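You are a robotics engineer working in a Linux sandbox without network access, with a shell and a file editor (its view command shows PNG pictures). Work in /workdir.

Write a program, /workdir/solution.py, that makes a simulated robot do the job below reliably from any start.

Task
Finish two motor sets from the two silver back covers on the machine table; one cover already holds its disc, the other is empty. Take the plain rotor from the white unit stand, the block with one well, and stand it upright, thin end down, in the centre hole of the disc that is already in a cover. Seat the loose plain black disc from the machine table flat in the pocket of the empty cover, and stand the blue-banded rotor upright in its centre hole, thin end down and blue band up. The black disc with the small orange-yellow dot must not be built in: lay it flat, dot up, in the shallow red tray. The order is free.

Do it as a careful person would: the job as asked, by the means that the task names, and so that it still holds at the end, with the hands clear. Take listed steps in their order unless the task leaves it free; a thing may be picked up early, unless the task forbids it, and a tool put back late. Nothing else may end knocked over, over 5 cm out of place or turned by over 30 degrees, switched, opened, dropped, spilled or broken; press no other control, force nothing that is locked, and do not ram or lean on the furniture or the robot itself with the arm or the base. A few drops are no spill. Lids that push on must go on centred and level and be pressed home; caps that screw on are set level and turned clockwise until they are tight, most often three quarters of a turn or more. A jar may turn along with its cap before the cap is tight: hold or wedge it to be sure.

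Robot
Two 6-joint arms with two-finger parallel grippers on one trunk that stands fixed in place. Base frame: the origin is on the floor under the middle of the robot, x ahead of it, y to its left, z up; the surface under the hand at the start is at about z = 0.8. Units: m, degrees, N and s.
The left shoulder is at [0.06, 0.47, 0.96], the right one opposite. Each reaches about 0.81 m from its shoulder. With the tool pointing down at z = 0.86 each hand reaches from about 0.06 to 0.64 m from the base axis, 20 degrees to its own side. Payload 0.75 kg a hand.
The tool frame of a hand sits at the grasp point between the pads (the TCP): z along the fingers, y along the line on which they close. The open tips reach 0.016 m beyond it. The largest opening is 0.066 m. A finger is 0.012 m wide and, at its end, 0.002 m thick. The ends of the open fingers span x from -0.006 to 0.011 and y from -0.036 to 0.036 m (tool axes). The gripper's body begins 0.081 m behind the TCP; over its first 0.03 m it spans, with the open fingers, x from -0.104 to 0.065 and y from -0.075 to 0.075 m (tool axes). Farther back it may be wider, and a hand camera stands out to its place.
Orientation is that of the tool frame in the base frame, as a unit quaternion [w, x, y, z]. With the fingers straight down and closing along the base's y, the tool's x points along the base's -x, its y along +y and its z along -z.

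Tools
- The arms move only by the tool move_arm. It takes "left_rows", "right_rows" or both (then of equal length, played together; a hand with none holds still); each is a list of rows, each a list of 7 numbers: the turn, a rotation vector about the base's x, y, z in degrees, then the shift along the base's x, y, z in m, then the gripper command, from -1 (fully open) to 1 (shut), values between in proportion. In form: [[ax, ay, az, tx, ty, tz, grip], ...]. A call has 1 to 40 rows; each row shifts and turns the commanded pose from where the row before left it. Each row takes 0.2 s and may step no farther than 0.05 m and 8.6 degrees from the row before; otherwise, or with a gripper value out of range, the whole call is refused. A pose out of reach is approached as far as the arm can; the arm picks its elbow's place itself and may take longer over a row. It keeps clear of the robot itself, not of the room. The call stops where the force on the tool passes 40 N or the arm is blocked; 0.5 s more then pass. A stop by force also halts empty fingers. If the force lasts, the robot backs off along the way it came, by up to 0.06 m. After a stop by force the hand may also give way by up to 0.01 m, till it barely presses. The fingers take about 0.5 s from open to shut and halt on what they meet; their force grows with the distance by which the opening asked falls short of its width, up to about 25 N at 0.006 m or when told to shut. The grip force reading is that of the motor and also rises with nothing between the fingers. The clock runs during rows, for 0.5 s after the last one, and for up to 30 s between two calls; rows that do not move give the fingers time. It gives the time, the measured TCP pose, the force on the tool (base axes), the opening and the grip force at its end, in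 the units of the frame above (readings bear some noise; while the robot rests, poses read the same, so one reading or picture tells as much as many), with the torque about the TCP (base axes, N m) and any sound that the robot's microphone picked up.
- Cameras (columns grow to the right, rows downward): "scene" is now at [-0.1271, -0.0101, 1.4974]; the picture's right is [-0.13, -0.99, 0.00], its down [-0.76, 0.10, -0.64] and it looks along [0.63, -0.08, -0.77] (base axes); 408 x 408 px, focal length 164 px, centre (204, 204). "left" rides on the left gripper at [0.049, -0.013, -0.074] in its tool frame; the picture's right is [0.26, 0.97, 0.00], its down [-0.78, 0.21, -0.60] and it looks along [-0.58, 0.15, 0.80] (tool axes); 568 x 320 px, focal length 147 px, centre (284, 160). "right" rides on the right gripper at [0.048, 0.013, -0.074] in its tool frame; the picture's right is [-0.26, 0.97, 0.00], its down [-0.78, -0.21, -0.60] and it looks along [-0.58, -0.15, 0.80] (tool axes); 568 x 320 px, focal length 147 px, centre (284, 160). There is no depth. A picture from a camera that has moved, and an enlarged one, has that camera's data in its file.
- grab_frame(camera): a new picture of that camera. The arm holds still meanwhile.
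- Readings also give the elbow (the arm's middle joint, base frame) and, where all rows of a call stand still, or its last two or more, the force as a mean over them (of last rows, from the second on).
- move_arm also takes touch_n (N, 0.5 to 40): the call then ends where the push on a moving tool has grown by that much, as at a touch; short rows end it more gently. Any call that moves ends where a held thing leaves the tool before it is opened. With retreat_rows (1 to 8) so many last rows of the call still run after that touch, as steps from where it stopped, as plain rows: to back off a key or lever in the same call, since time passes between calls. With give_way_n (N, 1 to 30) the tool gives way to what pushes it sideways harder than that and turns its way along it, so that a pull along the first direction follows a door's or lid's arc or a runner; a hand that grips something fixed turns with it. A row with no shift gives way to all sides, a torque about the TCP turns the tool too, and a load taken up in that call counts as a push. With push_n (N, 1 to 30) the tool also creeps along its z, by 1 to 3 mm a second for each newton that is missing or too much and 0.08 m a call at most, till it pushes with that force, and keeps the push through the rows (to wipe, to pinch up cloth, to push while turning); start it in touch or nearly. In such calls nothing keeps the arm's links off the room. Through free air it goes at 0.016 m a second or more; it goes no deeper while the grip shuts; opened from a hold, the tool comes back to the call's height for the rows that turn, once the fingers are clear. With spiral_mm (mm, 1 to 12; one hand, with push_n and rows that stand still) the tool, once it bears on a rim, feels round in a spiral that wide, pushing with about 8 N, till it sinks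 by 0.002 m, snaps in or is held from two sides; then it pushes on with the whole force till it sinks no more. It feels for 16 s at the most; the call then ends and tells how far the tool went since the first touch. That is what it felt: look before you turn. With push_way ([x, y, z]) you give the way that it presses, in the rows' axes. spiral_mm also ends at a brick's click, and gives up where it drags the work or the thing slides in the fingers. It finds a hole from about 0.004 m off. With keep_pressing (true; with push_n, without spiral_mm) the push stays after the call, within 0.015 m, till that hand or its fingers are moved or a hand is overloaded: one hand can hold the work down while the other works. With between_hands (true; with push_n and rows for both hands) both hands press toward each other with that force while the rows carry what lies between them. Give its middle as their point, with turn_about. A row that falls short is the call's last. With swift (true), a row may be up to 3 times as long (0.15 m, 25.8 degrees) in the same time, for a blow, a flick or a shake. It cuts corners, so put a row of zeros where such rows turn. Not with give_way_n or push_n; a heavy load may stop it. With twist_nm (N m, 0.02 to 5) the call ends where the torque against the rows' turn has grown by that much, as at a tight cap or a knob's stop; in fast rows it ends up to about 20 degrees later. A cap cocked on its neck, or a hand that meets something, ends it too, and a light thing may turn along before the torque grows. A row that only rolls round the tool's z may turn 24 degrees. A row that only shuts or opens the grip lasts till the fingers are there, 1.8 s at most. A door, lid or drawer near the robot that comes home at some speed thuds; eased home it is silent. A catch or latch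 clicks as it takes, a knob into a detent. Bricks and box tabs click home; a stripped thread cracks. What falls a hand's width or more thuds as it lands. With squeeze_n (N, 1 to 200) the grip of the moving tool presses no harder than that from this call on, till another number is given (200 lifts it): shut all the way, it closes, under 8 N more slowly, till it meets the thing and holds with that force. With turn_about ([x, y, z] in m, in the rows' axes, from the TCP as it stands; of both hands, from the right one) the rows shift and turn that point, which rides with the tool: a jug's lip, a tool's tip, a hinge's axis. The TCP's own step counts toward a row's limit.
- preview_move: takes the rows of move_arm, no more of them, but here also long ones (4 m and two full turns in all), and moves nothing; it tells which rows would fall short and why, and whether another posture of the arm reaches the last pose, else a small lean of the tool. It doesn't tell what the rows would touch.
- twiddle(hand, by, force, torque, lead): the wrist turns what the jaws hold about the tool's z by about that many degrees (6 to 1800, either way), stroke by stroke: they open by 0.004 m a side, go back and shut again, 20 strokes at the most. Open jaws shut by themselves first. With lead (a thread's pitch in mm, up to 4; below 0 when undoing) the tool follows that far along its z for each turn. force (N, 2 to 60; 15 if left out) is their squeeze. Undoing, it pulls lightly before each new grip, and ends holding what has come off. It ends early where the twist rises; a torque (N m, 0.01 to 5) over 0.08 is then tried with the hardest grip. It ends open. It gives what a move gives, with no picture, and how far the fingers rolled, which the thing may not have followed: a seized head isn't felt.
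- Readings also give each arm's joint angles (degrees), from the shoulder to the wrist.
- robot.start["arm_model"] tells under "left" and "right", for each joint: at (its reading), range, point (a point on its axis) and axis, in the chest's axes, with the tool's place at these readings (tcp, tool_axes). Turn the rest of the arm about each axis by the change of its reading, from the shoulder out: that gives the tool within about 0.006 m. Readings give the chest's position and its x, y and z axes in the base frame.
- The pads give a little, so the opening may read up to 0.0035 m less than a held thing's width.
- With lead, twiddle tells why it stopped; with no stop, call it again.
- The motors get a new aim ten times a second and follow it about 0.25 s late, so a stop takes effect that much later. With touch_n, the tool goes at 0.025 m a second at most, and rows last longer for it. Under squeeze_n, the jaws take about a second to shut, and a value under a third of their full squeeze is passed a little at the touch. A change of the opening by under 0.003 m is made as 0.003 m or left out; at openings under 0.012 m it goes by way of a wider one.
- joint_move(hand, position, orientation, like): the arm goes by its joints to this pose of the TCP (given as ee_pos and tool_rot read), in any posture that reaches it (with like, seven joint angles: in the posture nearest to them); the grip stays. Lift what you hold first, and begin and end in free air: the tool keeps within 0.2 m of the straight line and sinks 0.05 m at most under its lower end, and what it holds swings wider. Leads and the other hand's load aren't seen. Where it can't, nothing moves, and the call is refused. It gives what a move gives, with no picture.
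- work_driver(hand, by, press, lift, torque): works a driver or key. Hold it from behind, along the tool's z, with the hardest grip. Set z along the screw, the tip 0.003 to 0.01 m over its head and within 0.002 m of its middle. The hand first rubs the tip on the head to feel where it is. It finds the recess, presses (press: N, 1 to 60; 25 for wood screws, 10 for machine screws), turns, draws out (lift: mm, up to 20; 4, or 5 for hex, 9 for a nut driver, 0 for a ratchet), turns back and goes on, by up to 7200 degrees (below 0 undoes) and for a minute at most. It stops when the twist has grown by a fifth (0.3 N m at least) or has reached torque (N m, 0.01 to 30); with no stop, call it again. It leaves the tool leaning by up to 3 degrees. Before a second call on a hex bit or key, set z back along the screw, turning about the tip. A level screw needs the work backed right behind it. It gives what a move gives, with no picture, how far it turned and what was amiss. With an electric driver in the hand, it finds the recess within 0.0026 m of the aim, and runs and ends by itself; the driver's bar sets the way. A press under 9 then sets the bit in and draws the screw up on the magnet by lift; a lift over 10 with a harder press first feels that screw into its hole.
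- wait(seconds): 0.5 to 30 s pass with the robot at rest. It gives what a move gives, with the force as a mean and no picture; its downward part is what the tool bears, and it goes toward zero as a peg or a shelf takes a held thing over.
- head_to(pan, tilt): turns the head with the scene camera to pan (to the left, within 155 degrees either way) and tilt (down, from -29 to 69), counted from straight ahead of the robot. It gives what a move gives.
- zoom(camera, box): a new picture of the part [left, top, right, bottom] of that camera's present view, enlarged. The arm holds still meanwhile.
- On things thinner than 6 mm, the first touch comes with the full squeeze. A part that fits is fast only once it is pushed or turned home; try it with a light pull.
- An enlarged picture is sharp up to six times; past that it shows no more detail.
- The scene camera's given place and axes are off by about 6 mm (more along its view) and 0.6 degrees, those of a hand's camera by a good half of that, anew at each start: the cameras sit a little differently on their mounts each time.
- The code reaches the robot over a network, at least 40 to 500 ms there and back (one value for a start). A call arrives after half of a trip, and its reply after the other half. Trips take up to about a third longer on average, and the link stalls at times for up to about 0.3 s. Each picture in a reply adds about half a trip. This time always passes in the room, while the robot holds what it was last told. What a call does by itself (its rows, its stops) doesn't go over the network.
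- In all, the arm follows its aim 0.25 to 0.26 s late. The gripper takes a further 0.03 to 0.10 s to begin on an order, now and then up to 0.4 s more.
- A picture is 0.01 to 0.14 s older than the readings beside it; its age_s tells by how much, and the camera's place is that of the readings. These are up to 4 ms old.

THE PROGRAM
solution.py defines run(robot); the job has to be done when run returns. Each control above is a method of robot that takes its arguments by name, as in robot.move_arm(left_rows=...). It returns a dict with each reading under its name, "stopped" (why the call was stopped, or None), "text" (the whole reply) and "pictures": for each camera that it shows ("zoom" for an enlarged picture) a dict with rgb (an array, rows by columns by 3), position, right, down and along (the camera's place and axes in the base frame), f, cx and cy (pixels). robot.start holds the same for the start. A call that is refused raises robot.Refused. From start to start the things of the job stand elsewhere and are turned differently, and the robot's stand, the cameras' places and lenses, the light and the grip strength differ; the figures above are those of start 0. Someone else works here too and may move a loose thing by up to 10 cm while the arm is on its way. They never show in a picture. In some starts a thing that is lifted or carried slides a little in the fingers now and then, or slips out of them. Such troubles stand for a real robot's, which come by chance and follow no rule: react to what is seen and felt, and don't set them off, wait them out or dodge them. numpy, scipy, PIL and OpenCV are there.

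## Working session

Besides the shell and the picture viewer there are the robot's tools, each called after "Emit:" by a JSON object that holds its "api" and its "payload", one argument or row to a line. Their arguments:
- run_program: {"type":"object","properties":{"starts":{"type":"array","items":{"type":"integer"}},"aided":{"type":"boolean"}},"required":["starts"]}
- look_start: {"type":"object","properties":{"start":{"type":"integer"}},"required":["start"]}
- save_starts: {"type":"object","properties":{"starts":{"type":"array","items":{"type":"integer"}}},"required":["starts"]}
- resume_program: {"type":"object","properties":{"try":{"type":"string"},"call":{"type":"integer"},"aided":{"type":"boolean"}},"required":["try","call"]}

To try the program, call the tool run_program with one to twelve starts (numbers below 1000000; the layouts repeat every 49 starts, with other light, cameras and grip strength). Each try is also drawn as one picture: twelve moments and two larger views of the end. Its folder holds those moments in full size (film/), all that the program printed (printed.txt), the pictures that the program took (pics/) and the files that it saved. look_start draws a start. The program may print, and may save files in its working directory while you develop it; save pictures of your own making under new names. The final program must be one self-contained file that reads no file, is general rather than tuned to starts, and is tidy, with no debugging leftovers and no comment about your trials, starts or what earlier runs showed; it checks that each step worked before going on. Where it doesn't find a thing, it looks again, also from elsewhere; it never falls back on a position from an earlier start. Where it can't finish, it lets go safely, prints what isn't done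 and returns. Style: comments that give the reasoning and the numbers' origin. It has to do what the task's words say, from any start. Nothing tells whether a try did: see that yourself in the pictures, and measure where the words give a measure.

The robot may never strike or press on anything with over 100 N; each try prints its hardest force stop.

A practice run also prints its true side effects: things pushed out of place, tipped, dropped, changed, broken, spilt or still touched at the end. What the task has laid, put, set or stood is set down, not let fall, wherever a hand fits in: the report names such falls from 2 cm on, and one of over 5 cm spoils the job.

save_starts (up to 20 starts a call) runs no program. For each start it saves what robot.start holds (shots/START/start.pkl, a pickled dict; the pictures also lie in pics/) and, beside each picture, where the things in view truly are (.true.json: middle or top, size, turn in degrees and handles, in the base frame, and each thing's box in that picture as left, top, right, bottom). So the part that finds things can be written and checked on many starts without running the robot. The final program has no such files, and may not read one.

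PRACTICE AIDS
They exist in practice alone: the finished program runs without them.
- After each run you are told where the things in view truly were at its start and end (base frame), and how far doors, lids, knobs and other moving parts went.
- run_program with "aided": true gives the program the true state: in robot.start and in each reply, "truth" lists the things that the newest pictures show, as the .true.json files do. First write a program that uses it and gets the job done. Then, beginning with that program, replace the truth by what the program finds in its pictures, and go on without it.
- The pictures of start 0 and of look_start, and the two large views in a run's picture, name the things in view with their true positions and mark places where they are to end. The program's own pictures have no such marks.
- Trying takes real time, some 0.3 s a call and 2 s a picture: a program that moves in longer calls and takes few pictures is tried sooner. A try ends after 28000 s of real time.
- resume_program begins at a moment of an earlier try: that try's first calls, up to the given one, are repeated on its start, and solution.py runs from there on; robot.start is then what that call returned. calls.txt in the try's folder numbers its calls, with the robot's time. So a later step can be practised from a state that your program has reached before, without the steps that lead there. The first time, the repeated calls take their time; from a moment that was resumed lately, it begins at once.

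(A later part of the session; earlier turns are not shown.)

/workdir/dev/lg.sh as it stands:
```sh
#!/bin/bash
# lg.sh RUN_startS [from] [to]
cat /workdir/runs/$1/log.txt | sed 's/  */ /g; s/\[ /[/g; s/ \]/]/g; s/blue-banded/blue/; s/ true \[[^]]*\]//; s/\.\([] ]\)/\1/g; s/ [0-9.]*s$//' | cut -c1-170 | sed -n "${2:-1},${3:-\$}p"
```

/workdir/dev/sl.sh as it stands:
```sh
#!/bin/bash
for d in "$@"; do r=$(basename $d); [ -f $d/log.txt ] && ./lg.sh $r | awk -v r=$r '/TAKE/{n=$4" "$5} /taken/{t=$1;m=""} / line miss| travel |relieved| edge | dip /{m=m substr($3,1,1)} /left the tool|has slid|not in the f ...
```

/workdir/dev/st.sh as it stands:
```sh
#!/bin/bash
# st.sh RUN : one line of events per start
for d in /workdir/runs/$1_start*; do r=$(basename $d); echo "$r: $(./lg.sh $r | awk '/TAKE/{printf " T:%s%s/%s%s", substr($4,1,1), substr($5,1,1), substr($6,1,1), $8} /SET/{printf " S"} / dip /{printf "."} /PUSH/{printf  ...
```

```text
truly, at the start (base frame, m): rotor middle [0.477, 0.065, 0.912], turned -90.0 degrees; inertia disc bore top [0.415, 0.23, 0.798], turned -102.0 degrees; inertia disc middle [0.342, -0.17, 0.804], turned -3.0 degrees; back cover pocket top [0.465, -0.066, 0.813], turned 171.0 degrees; blue banded rotor middle [0.455, -0.253, 0.82], turned -90.0 degrees; inertia disc bore top [0.342, -0.17, 0.785], turned 180.0 degrees; test disc middle [0.303, -0.013, 0.806], turned 156.0 degrees; red reject tray top [0.748, -0.252, 0.803], turned 74.0 degrees; back cover middle [0.465, -0.066, 0.812], turned 173.0 degrees; bench scale middle [0.41, -0.45, 0.809], turned -90.0 degrees; bench scale tare button middle [0.324, -0.505, 0.819], slid to -0.0 (shut 0.0, open 0.002); white unit stand middle [0.477, 0.065, 0.834], turned -90.0 degrees; arbor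 press ram middle [0.66, -0.45, 1.123], slid to 0.0 (shut 0.0, open 0.039); green rack middle [0.595, 0.01, 0.811], turned -90.0 degrees; top drawer middle [0.436, 0.626, 0.637], slid to 0.0 (shut 0.0, open 0.34)
truly, at the end (base frame, m): rotor middle [0.416, 0.229, 0.88], turned 176.0 degrees; inertia disc bore top [0.415, 0.229, 0.798], turned -102.0 degrees; inertia disc middle [0.465, -0.067, 0.817], turned -3.0 degrees; back cover pocket top [0.465, -0.066, 0.813], turned 171.0 degrees; blue banded rotor middle [0.466, -0.067, 0.88], turned 82.0 degrees; inertia disc bore top [0.465, -0.067, 0.798], turned -180.0 degrees; test disc middle [0.718, -0.269, 0.81], turned -177.0 degrees; red reject tray top [0.748, -0.252, 0.803], turned 74.0 degrees; bench scale tare button middle [0.324, -0.505, 0.819], slid to -0.0 (shut 0.0, open 0.002); bench scale middle [0.41, -0.45, 0.809], turned -90.0 degrees; gauge measure button middle [0.345, -0.668, 0.842], slid to -0.0 (shut 0.0, open 0.004); inertia disc middle [0.415, 0.229, 0.817], turned -90.0 degrees; gauge probe middle [0.4, -0.744, 0.955], slid to -0.0 (shut 0.0, open 0.06); back cover middle [0.415, 0.23, 0.812], turned -90.0 degrees; arbor press ram middle [0.66, -0.45, 1.123], slid to 0.0 (shut 0.0, open 0.039); press power switch middle [0.576, 0.25, 0.844], turned to 90.0 degrees (shut 0.0, open 90.0)
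truly, parts that move: bench scale tare button slides from 0 (shut) to 2 (open) mm: -0 at the start, -0 to -0 on the way, -0 at the end; arbor press ram slides from 0 (shut) to 39 (open) mm: 0 at the start, 0 to 0 on the way, 0 at the end; top drawer slides from 0 (shut) to 340 (open) mm: 0 at the start, 0 to 0 on the way, 0 at the end; gauge measure button slides from 0 (shut) to 4 (open) mm: -0 at the start, -0 to -0 on the way, -0 at the end; gauge probe slides from 0 (shut) to 60 (open) mm: -0 at the start, -0 to -0 on the way, -0 at the end; arbor press lever turns from 0 (shut) to 90 (open) degrees: -0 at the start, -0 to -0 on the way, -0 at the end; gauge air valve turns from 0 (shut) to 90 (open) degrees: 0 at the start, 0 to 0 on the way, 0 at the end; press power switch turns from 0 (shut) to 90 (open) degrees: 90 at the start, 90 to 90 on the way, 90 at the end

start 137: the program ran to its end; ended at 289 s after 156 calls; force stops 0; side effects: none; picture: runs/051_start137/film.png
truly, at the start (base frame, m): rotor middle [0.477, 0.065, 0.912], turned -90.0 degrees; inertia disc bore top [0.415, 0.23, 0.798], turned -102.0 degrees; inertia disc middle [0.299, -0.198, 0.804], turned 6.0 degrees; back cover pocket top [0.444, -0.059, 0.813], turned -36.0 degrees; blue banded rotor middle [0.455, -0.252, 0.82], turned -90.0 degrees; inertia disc bore top [0.299, -0.198, 0.785], turned -171.0 degrees; test disc middle [0.339, -0.018, 0.806], turned -81.0 degrees; red reject tray top [0.699, -0.242, 0.803], turned 153.0 degrees; bench scale middle [0.41, -0.45, 0.809], turned -90.0 degrees; arbor press ram middle [0.66, -0.45, 1.123], slid to 0.0 (shut 0.0, open 0.039); bench scale tare button middle [0.324, -0.505, 0.819], slid to -0.0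 (shut 0.0, open 0.002); back cover middle [0.444, -0.059, 0.812], turned -34.0 degrees; arbor press lever middle [0.666, -0.495, 1.228], turned to -0.0 degrees (shut 0.0, open 90.0); red reject tray middle [0.699, -0.242, 0.815], turned 153.0 degrees; top drawer middle [0.436, 0.626, 0.637], slid to 0.0 (shut 0.0, open 0.34); gauge measure button middle [0.345, -0.668, 0.842], slid to -0.0 (shut 0.0, open 0.004)
truly, at the end (base frame, m): rotor middle [0.416, 0.229, 0.88], turned 178.0 degrees; inertia disc bore top [0.417, 0.229, 0.798], turned -102.0 degrees; inertia disc middle [0.445, -0.058, 0.817], turned 6.0 degrees; back cover pocket top [0.444, -0.058, 0.813], turned -36.0 degrees; blue banded rotor middle [0.444, -0.057, 0.88], turned 83.0 degrees; inertia disc bore top [0.445, -0.058, 0.798], turned -171.0 degrees; test disc middle [0.697, -0.244, 0.81], turned -62.0 degrees; red reject tray top [0.699, -0.242, 0.803], turned 153.0 degrees; bench scale tare button middle [0.324, -0.505, 0.819], slid to -0.0 (shut 0.0, open 0.002); bench scale middle [0.41, -0.45, 0.809], turned -90.0 degrees; gauge measure button middle [0.345, -0.668, 0.842], slid to -0.0 (shut 0.0, open 0.004); inertia disc middle [0.417, 0.229, 0.817], turned -90.0 degrees; gauge probe middle [0.4, -0.744, 0.955], slid to -0.0 (shut 0.0, open 0.06); back cover middle [0.415, 0.23, 0.812], turned -90.0 degrees; arbor press ram middle [0.66, -0.45, 1.123], slid to 0.0 (shut 0.0, open 0.039); press power switch middle [0.576, 0.25, 0.844], turned to 90.0 degrees (shut 0.0, open 90.0)
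truly, parts that move: arbor press ram slides from 0 (shut) to 39 (open) mm: 0 at the start, 0 to 0 on the way, 0 at the end; bench scale tare button slides from 0 (shut) to 2 (open) mm: -0 at the start, -0 to -0 on the way, -0 at the end; arbor press lever turns from 0 (shut) to 90 (open) degrees: -0 at the start, -0 to -0 on the way, -0 at the end; top drawer slides from 0 (shut) to 340 (open) mm: 0 at the start, 0 to 0 on the way, 0 at the end; gauge measure button slides from 0 (shut) to 4 (open) mm: -0 at the start, -0 to -0 on the way, -0 at the end; gauge probe slides from 0 (shut) to 60 (open) mm: -0 at the start, -0 to -0 on the way, -0 at the end; gauge air valve turns from 0 (shut) to 90 (open) degrees: 0 at the start, 0 to 0 on the way, 0 at the end; press power switch turns from 0 (shut) to 90 (open) degrees: 90 at the start, 90 to 90 on the way, 90 at the end

start 147: the program ran to its end; ended at 234 s after 142 calls; force stops 0; side effects: none; picture: runs/051_start147/film.png
truly, at the start (base frame, m): rotor middle [0.477, 0.065, 0.912], turned -90.0 degrees; inertia disc bore top [0.415, 0.23, 0.798], turned -102.0 degrees; inertia disc middle [0.358, -0.09, 0.804], turned -128.0 degrees; back cover pocket top [0.466, -0.138, 0.813], turned -85.0 degrees; blue banded rotor middle [0.455, -0.253, 0.82], turned -90.0 degrees; inertia disc bore top [0.358, -0.09, 0.785], turned 55.0 degrees; test disc middle [0.353, 0.067, 0.806], turned 76.0 degrees; red reject tray top [0.658, -0.267, 0.803], turned 90.0 degrees; white unit stand middle [0.477, 0.065, 0.834], turned -90.0 degrees; inertia disc middle [0.415, 0.23, 0.817], turned -90.0 degrees; back cover middle [0.415, 0.23, 0.812], turned -90.0 degrees; back cover middle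 [0.466, -0.138, 0.812], turned -83.0 degrees; press power switch middle [0.576, 0.25, 0.844], turned to 90.0 degrees (shut 0.0, open 90.0); bench scale middle [0.41, -0.45, 0.809], turned -90.0 degrees; red emergency stop middle [0.615, 0.195, 0.858], slid to 0.0 (shut 0.0, open 0.008); counter reset button middle [0.572, 0.3, 0.839], slid to -0.0 (shut 0.0, open 0.004)
truly, at the end (base frame, m): rotor middle [0.416, 0.229, 0.88], turned -104.0 degrees; inertia disc bore top [0.416, 0.23, 0.798], turned -102.0 degrees; inertia disc middle [0.466, -0.138, 0.817], turned -144.0 degrees; back cover pocket top [0.466, -0.138, 0.813], turned -85.0 degrees; blue banded rotor middle [0.467, -0.138, 0.88], turned 83.0 degrees; inertia disc bore top [0.466, -0.138, 0.798], turned 39.0 degrees; test disc middle [0.633, -0.268, 0.81], turned 45.0 degrees; red reject tray top [0.658, -0.267, 0.803], turned 90.0 degrees; bench scale tare button middle [0.324, -0.505, 0.819], slid to -0.0 (shut 0.0, open 0.002); bench scale middle [0.41, -0.45, 0.809], turned -90.0 degrees; gauge measure button middle [0.345, -0.668, 0.842], slid to -0.0 (shut 0.0, open 0.004); inertia disc middle [0.416, 0.23, 0.817], turned -90.0 degrees; back cover middle [0.415, 0.23, 0.812], turned -90.0 degrees; press button middle [0.572, 0.35, 0.839], slid to -0.0 (shut 0.0, open 0.004); gauge probe middle [0.4, -0.744, 0.955], slid to -0.0 (shut 0.0, open 0.06); arbor press ram middle [0.66, -0.45, 1.123], slid to 0.0 (shut 0.0, open 0.039)
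truly, parts that move: press power switch turns from 0 (shut) to 90 (open) degrees: 90 at the start, 90 to 90 on the way, 90 at the end; red emergency stop slides from 0 (shut) to 8 (open) mm: 0 at the start, 0 to 0 on the way, 0 at the end; counter reset button slides from 0 (shut) to 4 (open) mm: -0 at the start, -0 to -0 on the way, -0 at the end; bench scale tare button slides from 0 (shut) to 2 (open) mm: -0 at the start, -0 to -0 on the way, -0 at the end; gauge measure button slides from 0 (shut) to 4 (open) mm: -0 at the start, -0 to -0 on the way, -0 at the end; gauge probe slides from 0 (shut) to 60 (open) mm: -0 at the start, -0 to -0 on the way, -0 at the end; press button slides from 0 (shut) to 4 (open) mm: -0 at the start, -0 to -0 on the way, -0 at the end; arbor press ram slides from 0 (shut) to 39 (open) mm: 0 at the start, 0 to 0 on the way, 0 at the end

start 148: the program ran to its end; ended at 290 s after 174 calls; force stops 0; side effects: none; picture: runs/051_start148/film.png
truly, at the start (base frame, m): rotor middle [0.477, 0.015, 0.912], turned -90.0 degrees; inertia disc bore top [0.415, 0.18, 0.798], turned -102.0 degrees; inertia disc middle [0.308, -0.147, 0.804], turned 114.0 degrees; back cover pocket top [0.461, -0.1, 0.813], turned 173.0 degrees; blue banded rotor middle [0.455, -0.302, 0.82], turned -90.0 degrees; inertia disc bore top [0.308, -0.147, 0.785], turned -63.0 degrees; test disc middle [0.323, 0.053, 0.806], turned 171.0 degrees; red reject tray top [0.742, -0.263, 0.803], turned 2.0 degrees; back cover middle [0.461, -0.1, 0.812], turned 175.0 degrees; white unit stand middle [0.477, 0.015, 0.834], turned -90.0 degrees; top drawer middle [0.436, 0.576, 0.637], slid to 0.0 (shut 0.0, open 0.34)
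truly, at the end (base frame, m): rotor middle [0.416, 0.18, 0.88], turned -168.0 degrees; inertia disc bore top [0.416, 0.179, 0.798], turned -102.0 degrees; inertia disc middle [0.461, -0.1, 0.817], turned 128.0 degrees; back cover pocket top [0.461, -0.1, 0.813], turned 173.0 degrees; blue banded rotor middle [0.461, -0.099, 0.88], turned 70.0 degrees; inertia disc bore top [0.461, -0.1, 0.798], turned -49.0 degrees; test disc middle [0.72, -0.263, 0.81], turned 136.0 degrees; red reject tray top [0.742, -0.263, 0.803], turned 2.0 degrees; bench scale tare button middle [0.324, -0.555, 0.819], slid to -0.0 (shut 0.0, open 0.002); bench scale middle [0.41, -0.5, 0.809], turned -90.0 degrees; gauge measure button middle [0.345, -0.718, 0.842], slid to -0.0 (shut 0.0, open 0.004); arbor press ram middle [0.66, -0.5, 1.123], slid to 0.0 (shut 0.0, open 0.039); inertia disc middle [0.416, 0.179, 0.817], turned -90.0 degrees; back cover middle [0.415, 0.18, 0.812], turned -90.0 degrees; gauge probe middle [0.4, -0.794, 0.955], slid to -0.0 (shut 0.0, open 0.06); press power switch middle [0.576, 0.2, 0.844], turned to 90.0 degrees (shut 0.0, open 90.0)
truly, parts that move: top drawer slides from 0 (shut) to 340 (open) mm: 0 at the start, 0 to 0 on the way, 0 at the end; bench scale tare button slides from 0 (shut) to 2 (open) mm: -0 at the start, -0 to -0 on the way, -0 at the end; gauge measure button slides from 0 (shut) to 4 (open) mm: -0 at the start, -0 to -0 on the way, -0 at the end; arbor press ram slides from 0 (shut) to 39 (open) mm: 0 at the start, 0 to 0 on the way, 0 at the end; gauge probe slides from 0 (shut) to 60 (open) mm: -0 at the start, -0 to -0 on the way, -0 at the end; arbor press lever turns from 0 (shut) to 90 (open) degrees: -0 at the start, -0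 to -0 on the way, -0 at the end; press power switch turns from 0 (shut) to 90 (open) degrees: 90 at the start, 90 to 90 on the way, 90 at the end; index button slides from 0 (shut) to 4 (open) mm: -0 at the start, -0 to -0 on the way, -0 at the end

start 149: the program ran to its end; ended at 244 s after 151 calls; force stops 0; side effects: none; picture: runs/051_start149/film.png
truly, at the start (base frame, m): rotor middle [0.527, 0.015, 0.912], turned -90.0 degrees; inertia disc bore top [0.465, 0.18, 0.798], turned -102.0 degrees; inertia disc middle [0.361, -0.124, 0.804], turned -177.0 degrees; back cover pocket top [0.493, -0.156, 0.813], turned -45.0 degrees; blue banded rotor middle [0.505, -0.303, 0.82], turned -90.0 degrees; inertia disc bore top [0.361, -0.124, 0.785], turned 6.0 degrees; test disc middle [0.386, 0.077, 0.806], turned -63.0 degrees; red reject tray top [0.76, -0.339, 0.803], turned -2.0 degrees; back cover middle [0.493, -0.156, 0.812], turned -43.0 degrees; white unit stand middle [0.527, 0.015, 0.834], turned -90.0 degrees; bench scale middle [0.46, -0.5, 0.809], turned -90.0 degrees; bench scale tare button middle [0.374, -0.555, 0.819], slid to -0.0 (shut 0.0, open 0.002); green rack middle [0.645, -0.04, 0.811], turned -90.0 degrees; top drawer middle [0.486, 0.576, 0.637], slid to 0.0 (shut 0.0, open 0.34)
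truly, at the end (base frame, m): rotor middle [0.466, 0.179, 0.88], turned -107.0 degrees; inertia disc bore top [0.466, 0.18, 0.798], turned -102.0 degrees; inertia disc middle [0.491, -0.159, 0.817], turned -175.0 degrees; back cover pocket top [0.491, -0.159, 0.813], turned -41.0 degrees; blue banded rotor middle [0.492, -0.158, 0.88], turned 67.0 degrees; inertia disc bore top [0.491, -0.159, 0.798], turned 8.0 degrees; test disc middle [0.736, -0.338, 0.81], turned -95.0 degrees; red reject tray top [0.76, -0.339, 0.803], turned -2.0 degrees; bench scale tare button middle [0.374, -0.555, 0.819], slid to -0.0 (shut 0.0, open 0.002); bench scale middle [0.46, -0.5, 0.809], turned -90.0 degrees; gauge measure button middle [0.395, -0.718, 0.842], slid to -0.0 (shut 0.0, open 0.004); inertia disc middle [0.466, 0.18, 0.817], turned -90.0 degrees; back cover middle [0.465, 0.18, 0.812], turned -90.0 degrees; arbor press ram middle [0.71, -0.5, 1.123], slid to 0.0 (shut 0.0, open 0.039); back cover middle [0.491, -0.159, 0.812], turned -39.0 degrees
truly, parts that move: bench scale tare button slides from 0 (shut) to 2 (open) mm: -0 at the start, -0 to -0 on the way, -0 at the end; top drawer slides from 0 (shut) to 340 (open) mm: 0 at the start, 0 to 0 on the way, 0 at the end; gauge measure button slides from 0 (shut) to 4 (open) mm: -0 at the start, -0 to -0 on the way, -0 at the end; arbor press ram slides from 0 (shut) to 39 (open) mm: 0 at the start, 0 to 0 on the way, 0 at the end; arbor press lever turns from 0 (shut) to 90 (open) degrees: -0 at the start, -0 to -0 on the way, -0 at the end; index button slides from 0 (shut) to 4 (open) mm: -0 at the start, -0 to -0 on the way, -0 at the end; back button slides from 0 (shut) to 4 (open) mm: -0 at the start,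 -0 to -0 on the way, -0 at the end; press button slides from 0 (shut) to 4 (open) mm: -0 at the start, -0 to -0 on the way, -0 at the end

start 150: the program ran to its end; ended at 315 s after 172 calls; force stops 0; side effects: none; picture: runs/051_start150/film.png
truly, at the start (base frame, m): rotor middle [0.477, 0.015, 0.912], turned -90.0 degrees; inertia disc bore top [0.415, 0.18, 0.798], turned -102.0 degrees; inertia disc middle [0.307, -0.188, 0.804], turned 151.0 degrees; back cover pocket top [0.446, -0.104, 0.813], turned -78.0 degrees; blue banded rotor middle [0.455, -0.303, 0.82], turned -90.0 degrees; inertia disc bore top [0.307, -0.188, 0.785], turned -26.0 degrees; test disc middle [0.305, 0.024, 0.806], turned 13.0 degrees; red reject tray top [0.646, -0.343, 0.803], turned 179.0 degrees; inertia disc middle [0.415, 0.18, 0.817], turned -90.0 degrees; white unit stand middle [0.477, 0.015, 0.834], turned -90.0 degrees; back cover middle [0.415, 0.18, 0.812], turned -90.0 degrees; back cover middle [0.446, -0.104, 0.812], turned -76.0 degrees; press power switch middle [0.576, 0.2, 0.844], turned to 90.0 degrees (shut 0.0, open 90.0); red emergency stop middle [0.615, 0.145, 0.858], slid to 0.0 (shut 0.0, open 0.008); counter reset button middle [0.572, 0.25, 0.839], slid to -0.0 (shut 0.0, open 0.004); green rack middle [0.595, -0.04, 0.811], turned -90.0 degrees
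truly, at the end (base frame, m): rotor middle [0.416, 0.179, 0.88], turned -166.0 degrees; inertia disc bore top [0.415, 0.179, 0.798], turned -103.0 degrees; inertia disc middle [0.447, -0.104, 0.817], turned 147.0 degrees; back cover pocket top [0.447, -0.104, 0.813], turned -78.0 degrees; blue banded rotor middle [0.447, -0.103, 0.88], turned 84.0 degrees; inertia disc bore top [0.447, -0.104, 0.798], turned -30.0 degrees; test disc middle [0.619, -0.343, 0.81], turned -32.0 degrees; red reject tray top [0.646, -0.343, 0.803], turned 179.0 degrees; bench scale tare button middle [0.324, -0.555, 0.819], slid to -0.0 (shut 0.0, open 0.002); bench scale middle [0.41, -0.5, 0.809], turned -90.0 degrees; gauge measure button middle [0.345, -0.718, 0.842], slid to -0.0 (shut 0.0, open 0.004); arbor press ram middle [0.66, -0.5, 1.123], slid to 0.0 (shut 0.0, open 0.039); inertia disc middle [0.415, 0.179, 0.817], turned -91.0 degrees; back cover middle [0.415, 0.18, 0.812], turned -90.0 degrees; counter reset button middle [0.572, 0.25, 0.839], slid to -0.0 (shut 0.0, open 0.004); gauge probe middle [0.4, -0.794, 0.955], slid to -0.0 (shut 0.0, open 0.06)
truly, parts that move: press power switch turns from 0 (shut) to 90 (open) degrees: 90 at the start, 90 to 90 on the way, 90 at the end; red emergency stop slides from 0 (shut) to 8 (open) mm: 0 at the start, 0 to 0 on the way, 0 at the end; counter reset button slides from 0 (shut) to 4 (open) mm: -0 at the start, -0 to -0 on the way, -0 at the end; bench scale tare button slides from 0 (shut) to 2 (open) mm: -0 at the start, -0 to -0 on the way, -0 at the end; gauge measure button slides from 0 (shut) to 4 (open) mm: -0 at the start, -0 to -0 on the way, -0 at the end; arbor press ram slides from 0 (shut) to 39 (open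) mm: 0 at the start, 0 to 0 on the way, 0 at the end; gauge probe slides from 0 (shut) to 60 (open) mm: -0 at the start, -0 to -0 on the way, -0 at the end; index button slides from 0 (shut) to 4 (open) mm: -0 at the start, -0 to -0 on the way, -0 at the end
the right camera does not show the dotted disc where it should be

start 151: the program ran to its end; ended at 344 s after 229 calls; force stops 0; side effects: none; picture: runs/051_start151/film.png
truly, at the start (base frame, m): rotor middle [0.477, 0.065, 0.912], turned -90.0 degrees; inertia disc bore top [0.415, 0.23, 0.798], turned -102.0 degrees; inertia disc middle [0.341, -0.171, 0.804], turned 126.0 degrees; back cover pocket top [0.479, -0.053, 0.813], turned 0.0 degrees; blue banded rotor middle [0.455, -0.252, 0.82], turned -90.0 degrees; inertia disc bore top [0.341, -0.171, 0.785], turned -51.0 degrees; test disc middle [0.337, -0.071, 0.806], turned 155.0 degrees; red reject tray top [0.709, -0.223, 0.803], turned -32.0 degrees; back cover middle [0.479, -0.053, 0.812], turned 3.0 degrees; bench scale middle [0.41, -0.45, 0.809], turned -90.0 degrees; bench scale tare button middle [0.324, -0.505, 0.819], slid to -0.0 (shut 0.0, open 0.002); arbor press ram middle [0.66, -0.45, 1.123], slid to 0.0 (shut 0.0, open 0.039); white unit stand middle [0.477, 0.065, 0.834], turned -90.0 degrees; red reject tray middle [0.709, -0.223, 0.815], turned -32.0 degrees; green rack middle [0.595, 0.01, 0.811], turned -90.0 degrees; top drawer middle [0.436, 0.626, 0.637], slid to 0.0 (shut 0.0, open 0.34)
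truly, at the end (base frame, m): rotor middle [0.415, 0.229, 0.88], turned 174.0 degrees; inertia disc bore top [0.414, 0.23, 0.798], turned -102.0 degrees; inertia disc middle [0.481, -0.051, 0.817], turned 128.0 degrees; back cover pocket top [0.481, -0.051, 0.813], turned 1.0 degrees; blue banded rotor middle [0.482, -0.05, 0.88], turned 68.0 degrees; inertia disc bore top [0.481, -0.051, 0.798], turned -49.0 degrees; test disc middle [0.696, -0.242, 0.81], turned -89.0 degrees; red reject tray top [0.709, -0.223, 0.803], turned -32.0 degrees; bench scale tare button middle [0.324, -0.505, 0.819], slid to -0.0 (shut 0.0, open 0.002); bench scale middle [0.41, -0.45, 0.809], turned -90.0 degrees; gauge measure button middle [0.345, -0.668, 0.842], slid to -0.0 (shut 0.0, open 0.004); inertia disc middle [0.414, 0.23, 0.817], turned -90.0 degrees; gauge probe middle [0.4, -0.744, 0.955], slid to -0.0 (shut 0.0, open 0.06); back cover middle [0.414, 0.23, 0.812], turned -90.0 degrees; arbor press ram middle [0.66, -0.45, 1.123], slid to 0.0 (shut 0.0, open 0.039); press power switch middle [0.576, 0.25, 0.844], turned to 90.0 degrees (shut 0.0, open 90.0)
truly, parts that move: bench scale tare button slides from 0 (shut) to 2 (open) mm: -0 at the start, -0 to -0 on the way, -0 at the end; arbor press ram slides from 0 (shut) to 39 (open) mm: 0 at the start, 0 to 0 on the way, 0 at the end; top drawer slides from 0 (shut) to 340 (open) mm: 0 at the start, 0 to 0 on the way, 0 at the end; gauge measure button slides from 0 (shut) to 4 (open) mm: -0 at the start, -0 to -0 on the way, -0 at the end; arbor press lever turns from 0 (shut) to 90 (open) degrees: -0 at the start, -0 to -0 on the way, -0 at the end; gauge air valve turns from 0 (shut) to 90 (open) degrees: 0 at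 the start, 0 to 0 on the way, 0 at the end; press power switch turns from 0 (shut) to 90 (open) degrees: 90 at the start, 90 to 90 on the way, 90 at the end; index button slides from 0 (shut) to 4 (open) mm: -0 at the start, -0 to -0 on the way, -0 at the end
the right camera does not show the plain disc where it should be
the right arm stopped: stopped in row 8 (right hand): the held thing left the tool; the commanded pose is now the measured one
the plain disc is not in the fingers, which read 0 mm

start 152: the program ran to its end; ended at 323 s after 225 calls; force stops 0; side effects: none; picture: runs/051_start152/film.png
truly, at the start (base frame, m): rotor middle [0.527, 0.015, 0.912], turned -90.0 degrees; inertia disc bore top [0.465, 0.18, 0.798], turned -102.0 degrees; inertia disc middle [0.352, -0.256, 0.804], turned -44.0 degrees; back cover pocket top [0.52, -0.155, 0.813], turned 84.0 degrees; blue banded rotor middle [0.505, -0.303, 0.82], turned -90.0 degrees; inertia disc bore top [0.352, -0.256, 0.785], turned 139.0 degrees; test disc middle [0.419, -0.114, 0.806], turned -130.0 degrees; red reject tray top [0.72, -0.264, 0.803], turned 16.0 degrees; bench scale middle [0.46, -0.5, 0.809], turned -90.0 degrees; bench scale tare button middle [0.374, -0.555, 0.819], slid to -0.0 (shut 0.0, open 0.002); back cover middle [0.52, -0.155, 0.812], turned 86.0 degrees; arbor press ram middle [0.71, -0.5, 1.123], slid to 0.0 (shut 0.0, open 0.039); arbor press lever middle [0.716, -0.545, 1.228], turned to -0.0 degrees (shut 0.0, open 90.0); top drawer middle [0.486, 0.576, 0.637], slid to 0.0 (shut 0.0, open 0.34)
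truly, at the end (base frame, m): rotor middle [0.465, 0.179, 0.88], turned -106.0 degrees; inertia disc bore top [0.465, 0.18, 0.798], turned -102.0 degrees; inertia disc middle [0.52, -0.155, 0.817], turned 0.0 degrees; back cover pocket top [0.52, -0.155, 0.813], turned 84.0 degrees; blue banded rotor middle [0.521, -0.154, 0.88], turned 102.0 degrees; inertia disc bore top [0.52, -0.155, 0.798], turned -177.0 degrees; test disc middle [0.698, -0.271, 0.81], turned -55.0 degrees; red reject tray top [0.72, -0.264, 0.803], turned 16.0 degrees; bench scale tare button middle [0.374, -0.555, 0.819], slid to -0.0 (shut 0.0, open 0.002); bench scale middle [0.46, -0.5, 0.809], turned -90.0 degrees; gauge measure button middle [0.395, -0.718, 0.842], slid to -0.0 (shut 0.0, open 0.004); inertia disc middle [0.465, 0.18, 0.817], turned -90.0 degrees; back cover middle [0.465, 0.18, 0.812], turned -90.0 degrees; arbor press ram middle [0.71, -0.5, 1.123], slid to 0.0 (shut 0.0, open 0.039); back cover middle [0.52, -0.155, 0.812], turned 86.0 degrees; press power switch middle [0.626, 0.2, 0.844], turned to 90.0 degrees (shut 0.0, open 90.0)
truly, parts that move: bench scale tare button slides from 0 (shut) to 2 (open) mm: -0 at the start, -0 to -0 on the way, -0 at the end; arbor press ram slides from 0 (shut) to 39 (open) mm: 0 at the start, 0 to 0 on the way, 0 at the end; arbor press lever turns from 0 (shut) to 90 (open) degrees: -0 at the start, -0 to -0 on the way, -0 at the end; top drawer slides from 0 (shut) to 340 (open) mm: 0 at the start, 0 to 0 on the way, 0 at the end; gauge measure button slides from 0 (shut) to 4 (open) mm: -0 at the start, -0 to -0 on the way, -0 at the end; gauge probe slides from 0 (shut) to 60 (open) mm: -0 at the start, -0 to -0 on the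 way, -0 at the end; index button slides from 0 (shut) to 4 (open) mm: -0 at the start, -0 to -0 on the way, -0 at the end; back button slides from 0 (shut) to 4 (open) mm: -0 at the start, -0 to -0 on the way, -0 at the end
the right arm stopped: stopped in row 14 (right hand): the held thing left the tool; the commanded pose is now the measured one
the plain disc is not in the fingers, which read 0 mm
the right arm stopped: stopped in row 6 (right hand): the held thing left the tool; the commanded pose is now the measured one
the blue-banded rotor is not in the fingers, which read 0 mm

start 153: the program ran to its end; ended at 282 s after 155 calls; force stops 0; side effects: none; picture: runs/051_start153/film.png
truly, at the start (base frame, m): rotor middle [0.477, 0.065, 0.912], turned -90.0 degrees; inertia disc bore top [0.415, 0.23, 0.798], turned -102.0 degrees; inertia disc middle [0.33, -0.059, 0.804], turned 14.0 degrees; back cover pocket top [0.453, -0.163, 0.813], turned 14.0 degrees; blue banded rotor middle [0.455, -0.252, 0.82], turned -90.0 degrees; inertia disc bore top [0.33, -0.059, 0.785], turned -163.0 degrees; test disc middle [0.328, 0.056, 0.806], turned -58.0 degrees; red reject tray top [0.687, -0.192, 0.803], turned 2.0 degrees; inertia disc middle [0.415, 0.23, 0.817], turned -90.0 degrees; white unit stand middle [0.477, 0.065, 0.834], turned -90.0 degrees; back cover middle [0.415, 0.23, 0.812], turned -90.0 degrees; press power switch middle [0.576, 0.25, 0.844], turned to 90.0 degrees (shut 0.0, open 90.0); back cover middle [0.453, -0.163, 0.812], turned 16.0 degrees; red emergency stop middle [0.615, 0.195, 0.858], slid to 0.0 (shut 0.0, open 0.008); counter reset button middle [0.572, 0.3, 0.839], slid to -0.0 (shut 0.0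, open 0.004); green rack middle [0.595, 0.01, 0.811], turned -90.0 degrees
truly, at the end (base frame, m): rotor middle [0.415, 0.23, 0.88], turned 178.0 degrees; inertia disc bore top [0.414, 0.23, 0.798], turned -102.0 degrees; inertia disc middle [0.454, -0.164, 0.817], turned 8.0 degrees; back cover pocket top [0.453, -0.164, 0.813], turned 16.0 degrees; blue banded rotor middle [0.453, -0.163, 0.88], turned 84.0 degrees; inertia disc bore top [0.454, -0.164, 0.798], turned -169.0 degrees; test disc middle [0.664, -0.194, 0.81], turned -90.0 degrees; red reject tray top [0.687, -0.192, 0.803], turned 2.0 degrees; bench scale tare button middle [0.324, -0.505, 0.819], slid to -0.0 (shut 0.0, open 0.002); bench scale middle [0.41, -0.45, 0.809], turned -90.0 degrees; gauge measure button middle [0.345, -0.668, 0.842], slid to -0.0 (shut 0.0, open 0.004); inertia disc middle [0.414, 0.23, 0.817], turned -90.0 degrees; gauge probe middle [0.4, -0.744, 0.955], slid to -0.0 (shut 0.0, open 0.06); back cover middle [0.414, 0.23, 0.812], turned -90.0 degrees; arbor press ram middle [0.66, -0.45, 1.123], slid to 0.0 (shut 0.0, open 0.039); counter reset button middle [0.572, 0.3, 0.839], slid to -0.0 (shut 0.0, open 0.004)
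truly, parts that move: press power switch turns from 0 (shut) to 90 (open) degrees: 90 at the start, 90 to 90 on the way, 90 at the end; red emergency stop slides from 0 (shut) to 8 (open) mm: 0 at the start, 0 to 0 on the way, 0 at the end; counter reset button slides from 0 (shut) to 4 (open) mm: -0 at the start, -0 to -0 on the way, -0 at the end; bench scale tare button slides from 0 (shut) to 2 (open) mm: -0 at the start, -0 to -0 on the way, -0 at the end; gauge measure button slides from 0 (shut) to 4 (open) mm: -0 at the start, -0 to -0 on the way, -0 at the end; gauge probe slides from 0 (shut) to 60 (open) mm: -0 at the start, -0 to -0 on the way, -0 at the end; arbor press ram slides from 0 (shut) to 39 (open) mm: 0 at the start, 0 to 0 on the way, 0 at the end; index button slides from 0 (shut) to 4 (open) mm: -0 at the start, -0 to -0 on the way, -0 at the end
```

```bash
cd /workdir/dev; ./st.sh 051; ./sl.sh ../runs/051_*; ./lg.sh 051_start135 | grep -n -E 'TAKE|taken|SET|PRINT|STOCK|jaws|find|TURN' | sed -n 10,70p | cut -c1-150
```

```text
051_start133:  | T:pr/l45 S... T:pd/r5 S ! ! | T:pd/r15 S ! ! | PUSH T:dd/r25 S. T:br/r65 Sd... |
051_start134:  | T:pr/l50 S.. T:pd/r5 S. T:dd/r25 S. T:br/r60 Sd.. |
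051_start135:  | T:pr/l50 S.. T:pd/r5 S ! ! | T:pd/r15 S ! ! | T:pd/r15 S ! ! | T:dd/r25 S. T:pd/r5 S ! ! | PUSH T:br/r60 Sd.. |
051_start136:  | T:pr/l45 S.. T:pd/r5 S. PUSH T:dd/r45 S. T:br/r55 Sd.... |
051_start137:  | T:pr/l45 S.. T:pd/r5 S. T:dd/r35 S. T:br/r60 Sd.. |
051_start147:  | T:pr/l50 S.. T:pd/r15 S. T:dd/r15 S. T:br/r60 Sd.. |
051_start148:  | T:pr/l50 S... T:pd/r5 S... T:dd/r35 S. T:br/r55 Sd.. |
051_start149:  | T:pr/l50 S.. T:pd/r15 S. T:dd/r35 S. T:br/r65 Sd.. |
051_start150:  | T:pr/l50 S.... T:pd/r5 S. T:dd/r15 ! | T:dd/r5 S. T:br/r60 Sd... |
051_start151:  | T:pr/l45 S... T:pd/r15 ! | T:pd/r15 S ! ! | T:pd/r5 S... T:dd/r35 S. T:br/r60 Sd.. |
051_start152:  | T:pr/l50 S.... T:pd/r5 S ! ! | T:pd/r15 S. T:dd/r35 S. T:br/r60 Sd ! ! | T:br/r55 Sd.. |
051_start153:  | T:pr/l45 S.... T:pd/r15 S. T:dd/r35 S.. T:br/r55 Sd... |
051_start133 plain disc dt 3  in row 9
051_start133 plain disc dt 16.3 lrtlee in row 4
051_start135 plain disc dt 6.6 lr in row 8
051_start135 plain disc dt 6.2 lr in row 5
051_start135 plain disc dt 2.9  in row 7
051_start135 plain disc dt 15.3 lrtl in row 4
051_start151 plain disc dt 2.8  in row 8
051_start152 plain disc dt 4.2  in row 14
051_start152 blue rotor dt 7.2 l in row 6
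16: 46.2 c14 jaws 54 -> 54.0
28: 63.0 c25 jaws 0 -> 39.5
30: 63.0 c26 taken; grip error [-0.2 0.1 0.5 0.2 0.6 -0]
31: 63.0 c26 SET plain rotor
62: 93.7 c50 jaws 54 -> 54.2
69: 105.5 c54 TAKE plain disc right lean 5
70: 107.0 c55 jaws 66 -> 66.0
82: 124.0 c66 jaws 0 -> 58.7
84: 124.0 c67 taken; grip error [0.3 -0.1 0.2 0.2 -0.8 0]
85: 124.0 c67 SET plain disc
89: 130.6 c70 PRINT the right arm stopped: stopped in row 8 (right hand): the held thing left the tool; the commanded pose is now the measured one
90: 130.6 c70 PRINT the plain disc is not in the fingers, which read 0 mm
91: 132.1 c71 jaws 14 -> 14.0
102: 137.8 c81 find plain disc Disc err [4.4 2.8 0.5] tilt 0.0/0
103: 137.8 c81 STOCK done [1, 0, 0, 0]
104: 137.8 c81 TAKE plain disc right lean 15
105: 144.3 c82 jaws 66 -> 66.0
118: 162.1 c94 jaws 0 -> 59.2
120: 162.1 c95 taken; grip error [0.3 0 -0.3 -0.4 -1.1 0]
121: 162.1 c95 SET plain disc
126: 168.3 c99 PRINT the right arm stopped: stopped in row 5 (right hand): the held thing left the tool; the commanded pose is now the measured one
127: 168.3 c99 PRINT the plain disc is not in the fingers, which read 0 mm
128: 169.8 c100 jaws 14 -> 14.0
139: 175.3 c110 find plain disc Disc err [5.3 3.3 0.5] tilt 0.0/0
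140: 175.3 c110 STOCK done [1, 0, 0, 0]
141: 175.3 c110 TAKE plain disc right lean 15
142: 181.1 c111 jaws 66 -> 66.0
154: 197.3 c122 jaws 0 -> 59.2
156: 197.3 c123 taken; grip error [0.7 -0.1 0.5 0.2 -0.5 0]
157: 197.3 c123 SET plain disc
158: 200.2 c124 PRINT the right arm stopped: stopped in row 7 (right hand): the held thing left the tool; the commanded pose is now the measured one
159: 200.2 c124 PRINT the plain disc is not in the fingers, which read 0 mm
160: 201.6 c125 jaws 14 -> 14.0
171: 207.2 c135 find plain disc Disc err [5.6 3.1 0.5] tilt 0.0/0
172: 207.2 c135 STOCK done [1, 0, 0, 0]
173: 207.2 c135 TAKE dotted disc right lean 25
174: 213.8 c136 jaws 66 -> 66.0
186: 232.1 c147 jaws 0 -> 58.9
188: 232.1 c148 taken; grip error [-0.7 -0 0.1 0.3 -0.7 -0]
189: 232.1 c148 SET dotted disc
203: 251.2 c159 jaws 66 -> 66.0
206: 254.6 c161 TAKE plain disc right lean 5
207: 257.2 c162 jaws 66 -> 66.0
219: 273.2 c173 jaws 0 -> 58.3
221: 273.2 c174 taken; grip error [0.1 -0.1 0.4 -0.2 -0.9 -0]
222: 273.2 c174 SET plain disc
235: 288.5 c185 PRINT the right arm stopped: stopped in row 4 (right hand): the held thing left the tool; the commanded pose is now the measured one
236: 288.5 c185 PRINT the plain disc is not in the fingers, which read 0 mm
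237: 290.0 c186 jaws 14 -> 14.0
249: 300.8 c197 find plain disc SeatedDisc err [2.1 5.3 5.6] tilt 1.1/0
250: 300.8 c197 STOCK done [1, 0, 1, 0]
259: 312.4 c201 TAKE blue rotor right lean 60
260: 316.3 c202 jaws 54 -> 54.0
271: 330.0 c211 jaws 0 -> 39.2
273: 330.0 c212 taken; grip error [-0 0.2 0.1 0.1 0.2 -0]
274: 330.0 c212 SET blue rotor
301: 359.6 c231 jaws 54 -> 54.2
317: 370.6 c244 STOCK done [1, 1, 1, 1]
```

View /workdir/runs/051_start135/film.png

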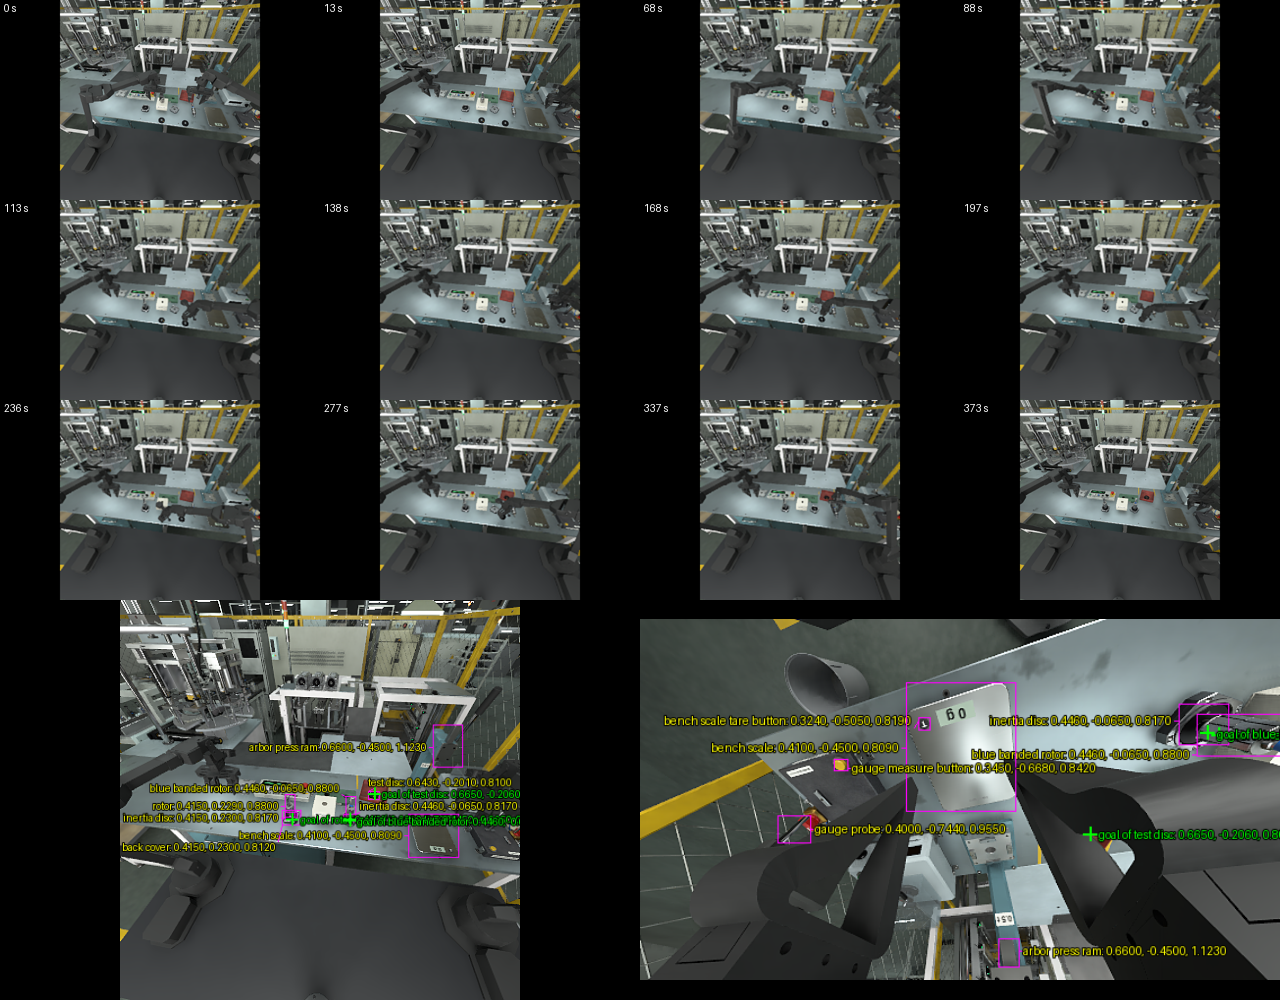

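```bash
cd /workdir/dev && ./lg.sh 051_start135 78 90; echo ...; ./lg.sh 051_start135 116 127; echo ...; ./lg.sh 051_start135 217 237; echo; for r in 044 045 046 047 050 051; do ./st.sh $r; done | awk '{n=split($0,a," "); for(i=1;i<=n;i++){ if(a[i] ~ /^T:/){k=substr(a[i],3,2); t[k]++; if(a[i+1] ~ /^S/ && a[i+2]=="!" && a[i+3]=="!") s[k]++}}} END{for(k in t) print k, t[k], s[k]+0}'
```

```text
 118.8 c62 edge miss [0.3 -0.3 -0.7 0.5 -0.2] F [-3 -3 -2]
 120.7 c63 line miss [-0.5 -1.4 -1.7 -0.3 0.4] F [-3 -6 -4] over -4.9
 120.7 c64 v038 right plain disc ok f184 sup 0.99 n 93 sur 0.7 err [3.5 3.1 0.6] tilt 0.1/0
 122.6 c65 edge miss [0.2 0.2 0.5 0.2 -0] F [2 2 0]
 124.0 c66 jaws 0 -> 58.7
 124.0 c67 v039 right plain disc HELD ok f414 sup 1.00 n 92 sur 0.4 err [3.7 3.1 0] tilt 0.7/0
 124.0 c67 taken; grip error [0.3 -0.1 0.2 0.2 -0.8 0]
 124.0 c67 SET plain disc
 127.5 c68 line miss [-0.6 0 0.4 0.2 -0] F [-4 -6 -5] over -4.5
 127.5 c69 v040 right plain disc HELD ok f428 sup 1.00 n 92 sur 0.0 err [3.5 2.9 0.3] tilt 0.5/0
 127.5 c69 relieved q [52 15.9 110.3 -3.1 50.8 7.4] over -4.5 limit 10.7
 130.6 c70 PRINT the right arm stopped: stopped in row 8 (right hand): the held thing left the tool; the commanded pose is now the measured one
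 130.6 c70 PRINT the plain disc is not in the fingers, which read 0 mm
...
 159.1 c92 edge miss [-1.1 -1.7 -0.8 -0.1 -0.1] F [-5 -4 -2]
 160.6 c93 edge miss [0.7 0.2 -0 0.4 -0.4] F [1 1 0]
 162.1 c94 jaws 0 -> 59.2
 162.1 c95 v053 right plain disc HELD ok f432 sup 0.98 n 91 sur 0.3 err [4.9 2.2 -0.1] tilt 0.8/0
 162.1 c95 taken; grip error [0.3 0 -0.3 -0.4 -1.1 0]
 162.1 c95 SET plain disc
 165.5 c96 line miss [1 -0.3 1.4 0.1 -0.3] F [3 1 -2] over -4.3
 165.5 c97 v054 right plain disc HELD ok f449 sup 0.97 n 90 sur 0.2 err [4.4 2 0.5] tilt 0.7/0
 165.5 c98 FACEUP True
 165.5 c98 relieved q [47.8 17.1 109.6 7.5 41.8 -35.3] over -4.3 limit 10.7
 168.3 c99 PRINT the right arm stopped: stopped in row 5 (right hand): the held thing left the tool; the commanded pose is now the measured one
 168.3 c99 PRINT the plain disc is not in the fingers, which read 0 mm
...
 270.3 c171 edge miss [-0.4 0 1.5 -0.1 0.1] F [-3 -2 0]
 271.7 c172 edge miss [0.1 -0.1 0.5 0 -0.2] F [2 2 0]
 273.2 c173 jaws 0 -> 58.3
 273.2 c174 v094 right plain disc HELD ok f415 sup 1.00 n 91 sur 0.3 err [5.3 2.7 -0.3] tilt 0.7/0
 273.2 c174 taken; grip error [0.1 -0.1 0.4 -0.2 -0.9 -0]
 273.2 c174 SET plain disc
 277.1 c175 line miss [-0.3 -0.1 1 0.1 -0.1] F [1 1 -2] over -3.7
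 277.1 c176 v095 right plain disc HELD ok f429 sup 0.96 n 88 sur 0.1 err [5.3 3.4 -0.4] tilt 0.5/0
 277.1 c177 FACEUP True
 277.1 c177 relieved q [50.6 22.8 97.9 -3.5 56.3 4.5] over -3.7 limit 10.7
 282.9 c178 travel right to [450.3 -60.4 875.4] miss [-0.7 0.2 -1.1 -0.1 0.2 0.1] q [47.3 44.7 56.2 -3.1 75.6 1.3] zero [-0.8 -0.3 0.8 2.9 -2.6 0.2]
 282.9 c179 v096 right plain disc HELD ok f429 sup 0.84 n 77 sur 0.1 err [6.8 4.7 -0.2] tilt 0.1/1
 282.9 c180 v097 right empty cover ok f425 sup 0.92 n 34 sur 1.7 err [7.2 4.9 -0.1] tilt 0.3/0
 282.9 c181 v098 right stand ok f448 sup 0.78 n 28 sur 1.8 err [6.7 5.1 -0] tilt 0.1/0
 285.9 c182 line miss [0.9 1.4 -2.9 -0.2 0.2] F [2 2 -4] over -1.3
 285.9 c183 v099 right plain disc HELD ok f429 sup 0.82 n 75 sur 0.2 err [6.1 4.2 0.1] tilt 0.1/0
 285.9 c184 v100 right empty cover ok f371 sup 0.92 n 33 sur 1.5 err [6.3 4.5 -0.1] tilt 0.3/0
 285.9 c184 v101 right plain disc HELD ok f371 sup 0.67 n 37 sur 0.4 err [6 4.1 0.7] tilt 0.3/0
 288.5 c185 PRINT the right arm stopped: stopped in row 4 (right hand): the held thing left the tool; the commanded pose is now the measured one
 288.5 c185 PRINT the plain disc is not in the fingers, which read 0 mm
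 290.0 c186 jaws 14 -> 14.0

br 70 4
pd 75 13
dd 77 6
pr 60 0
```

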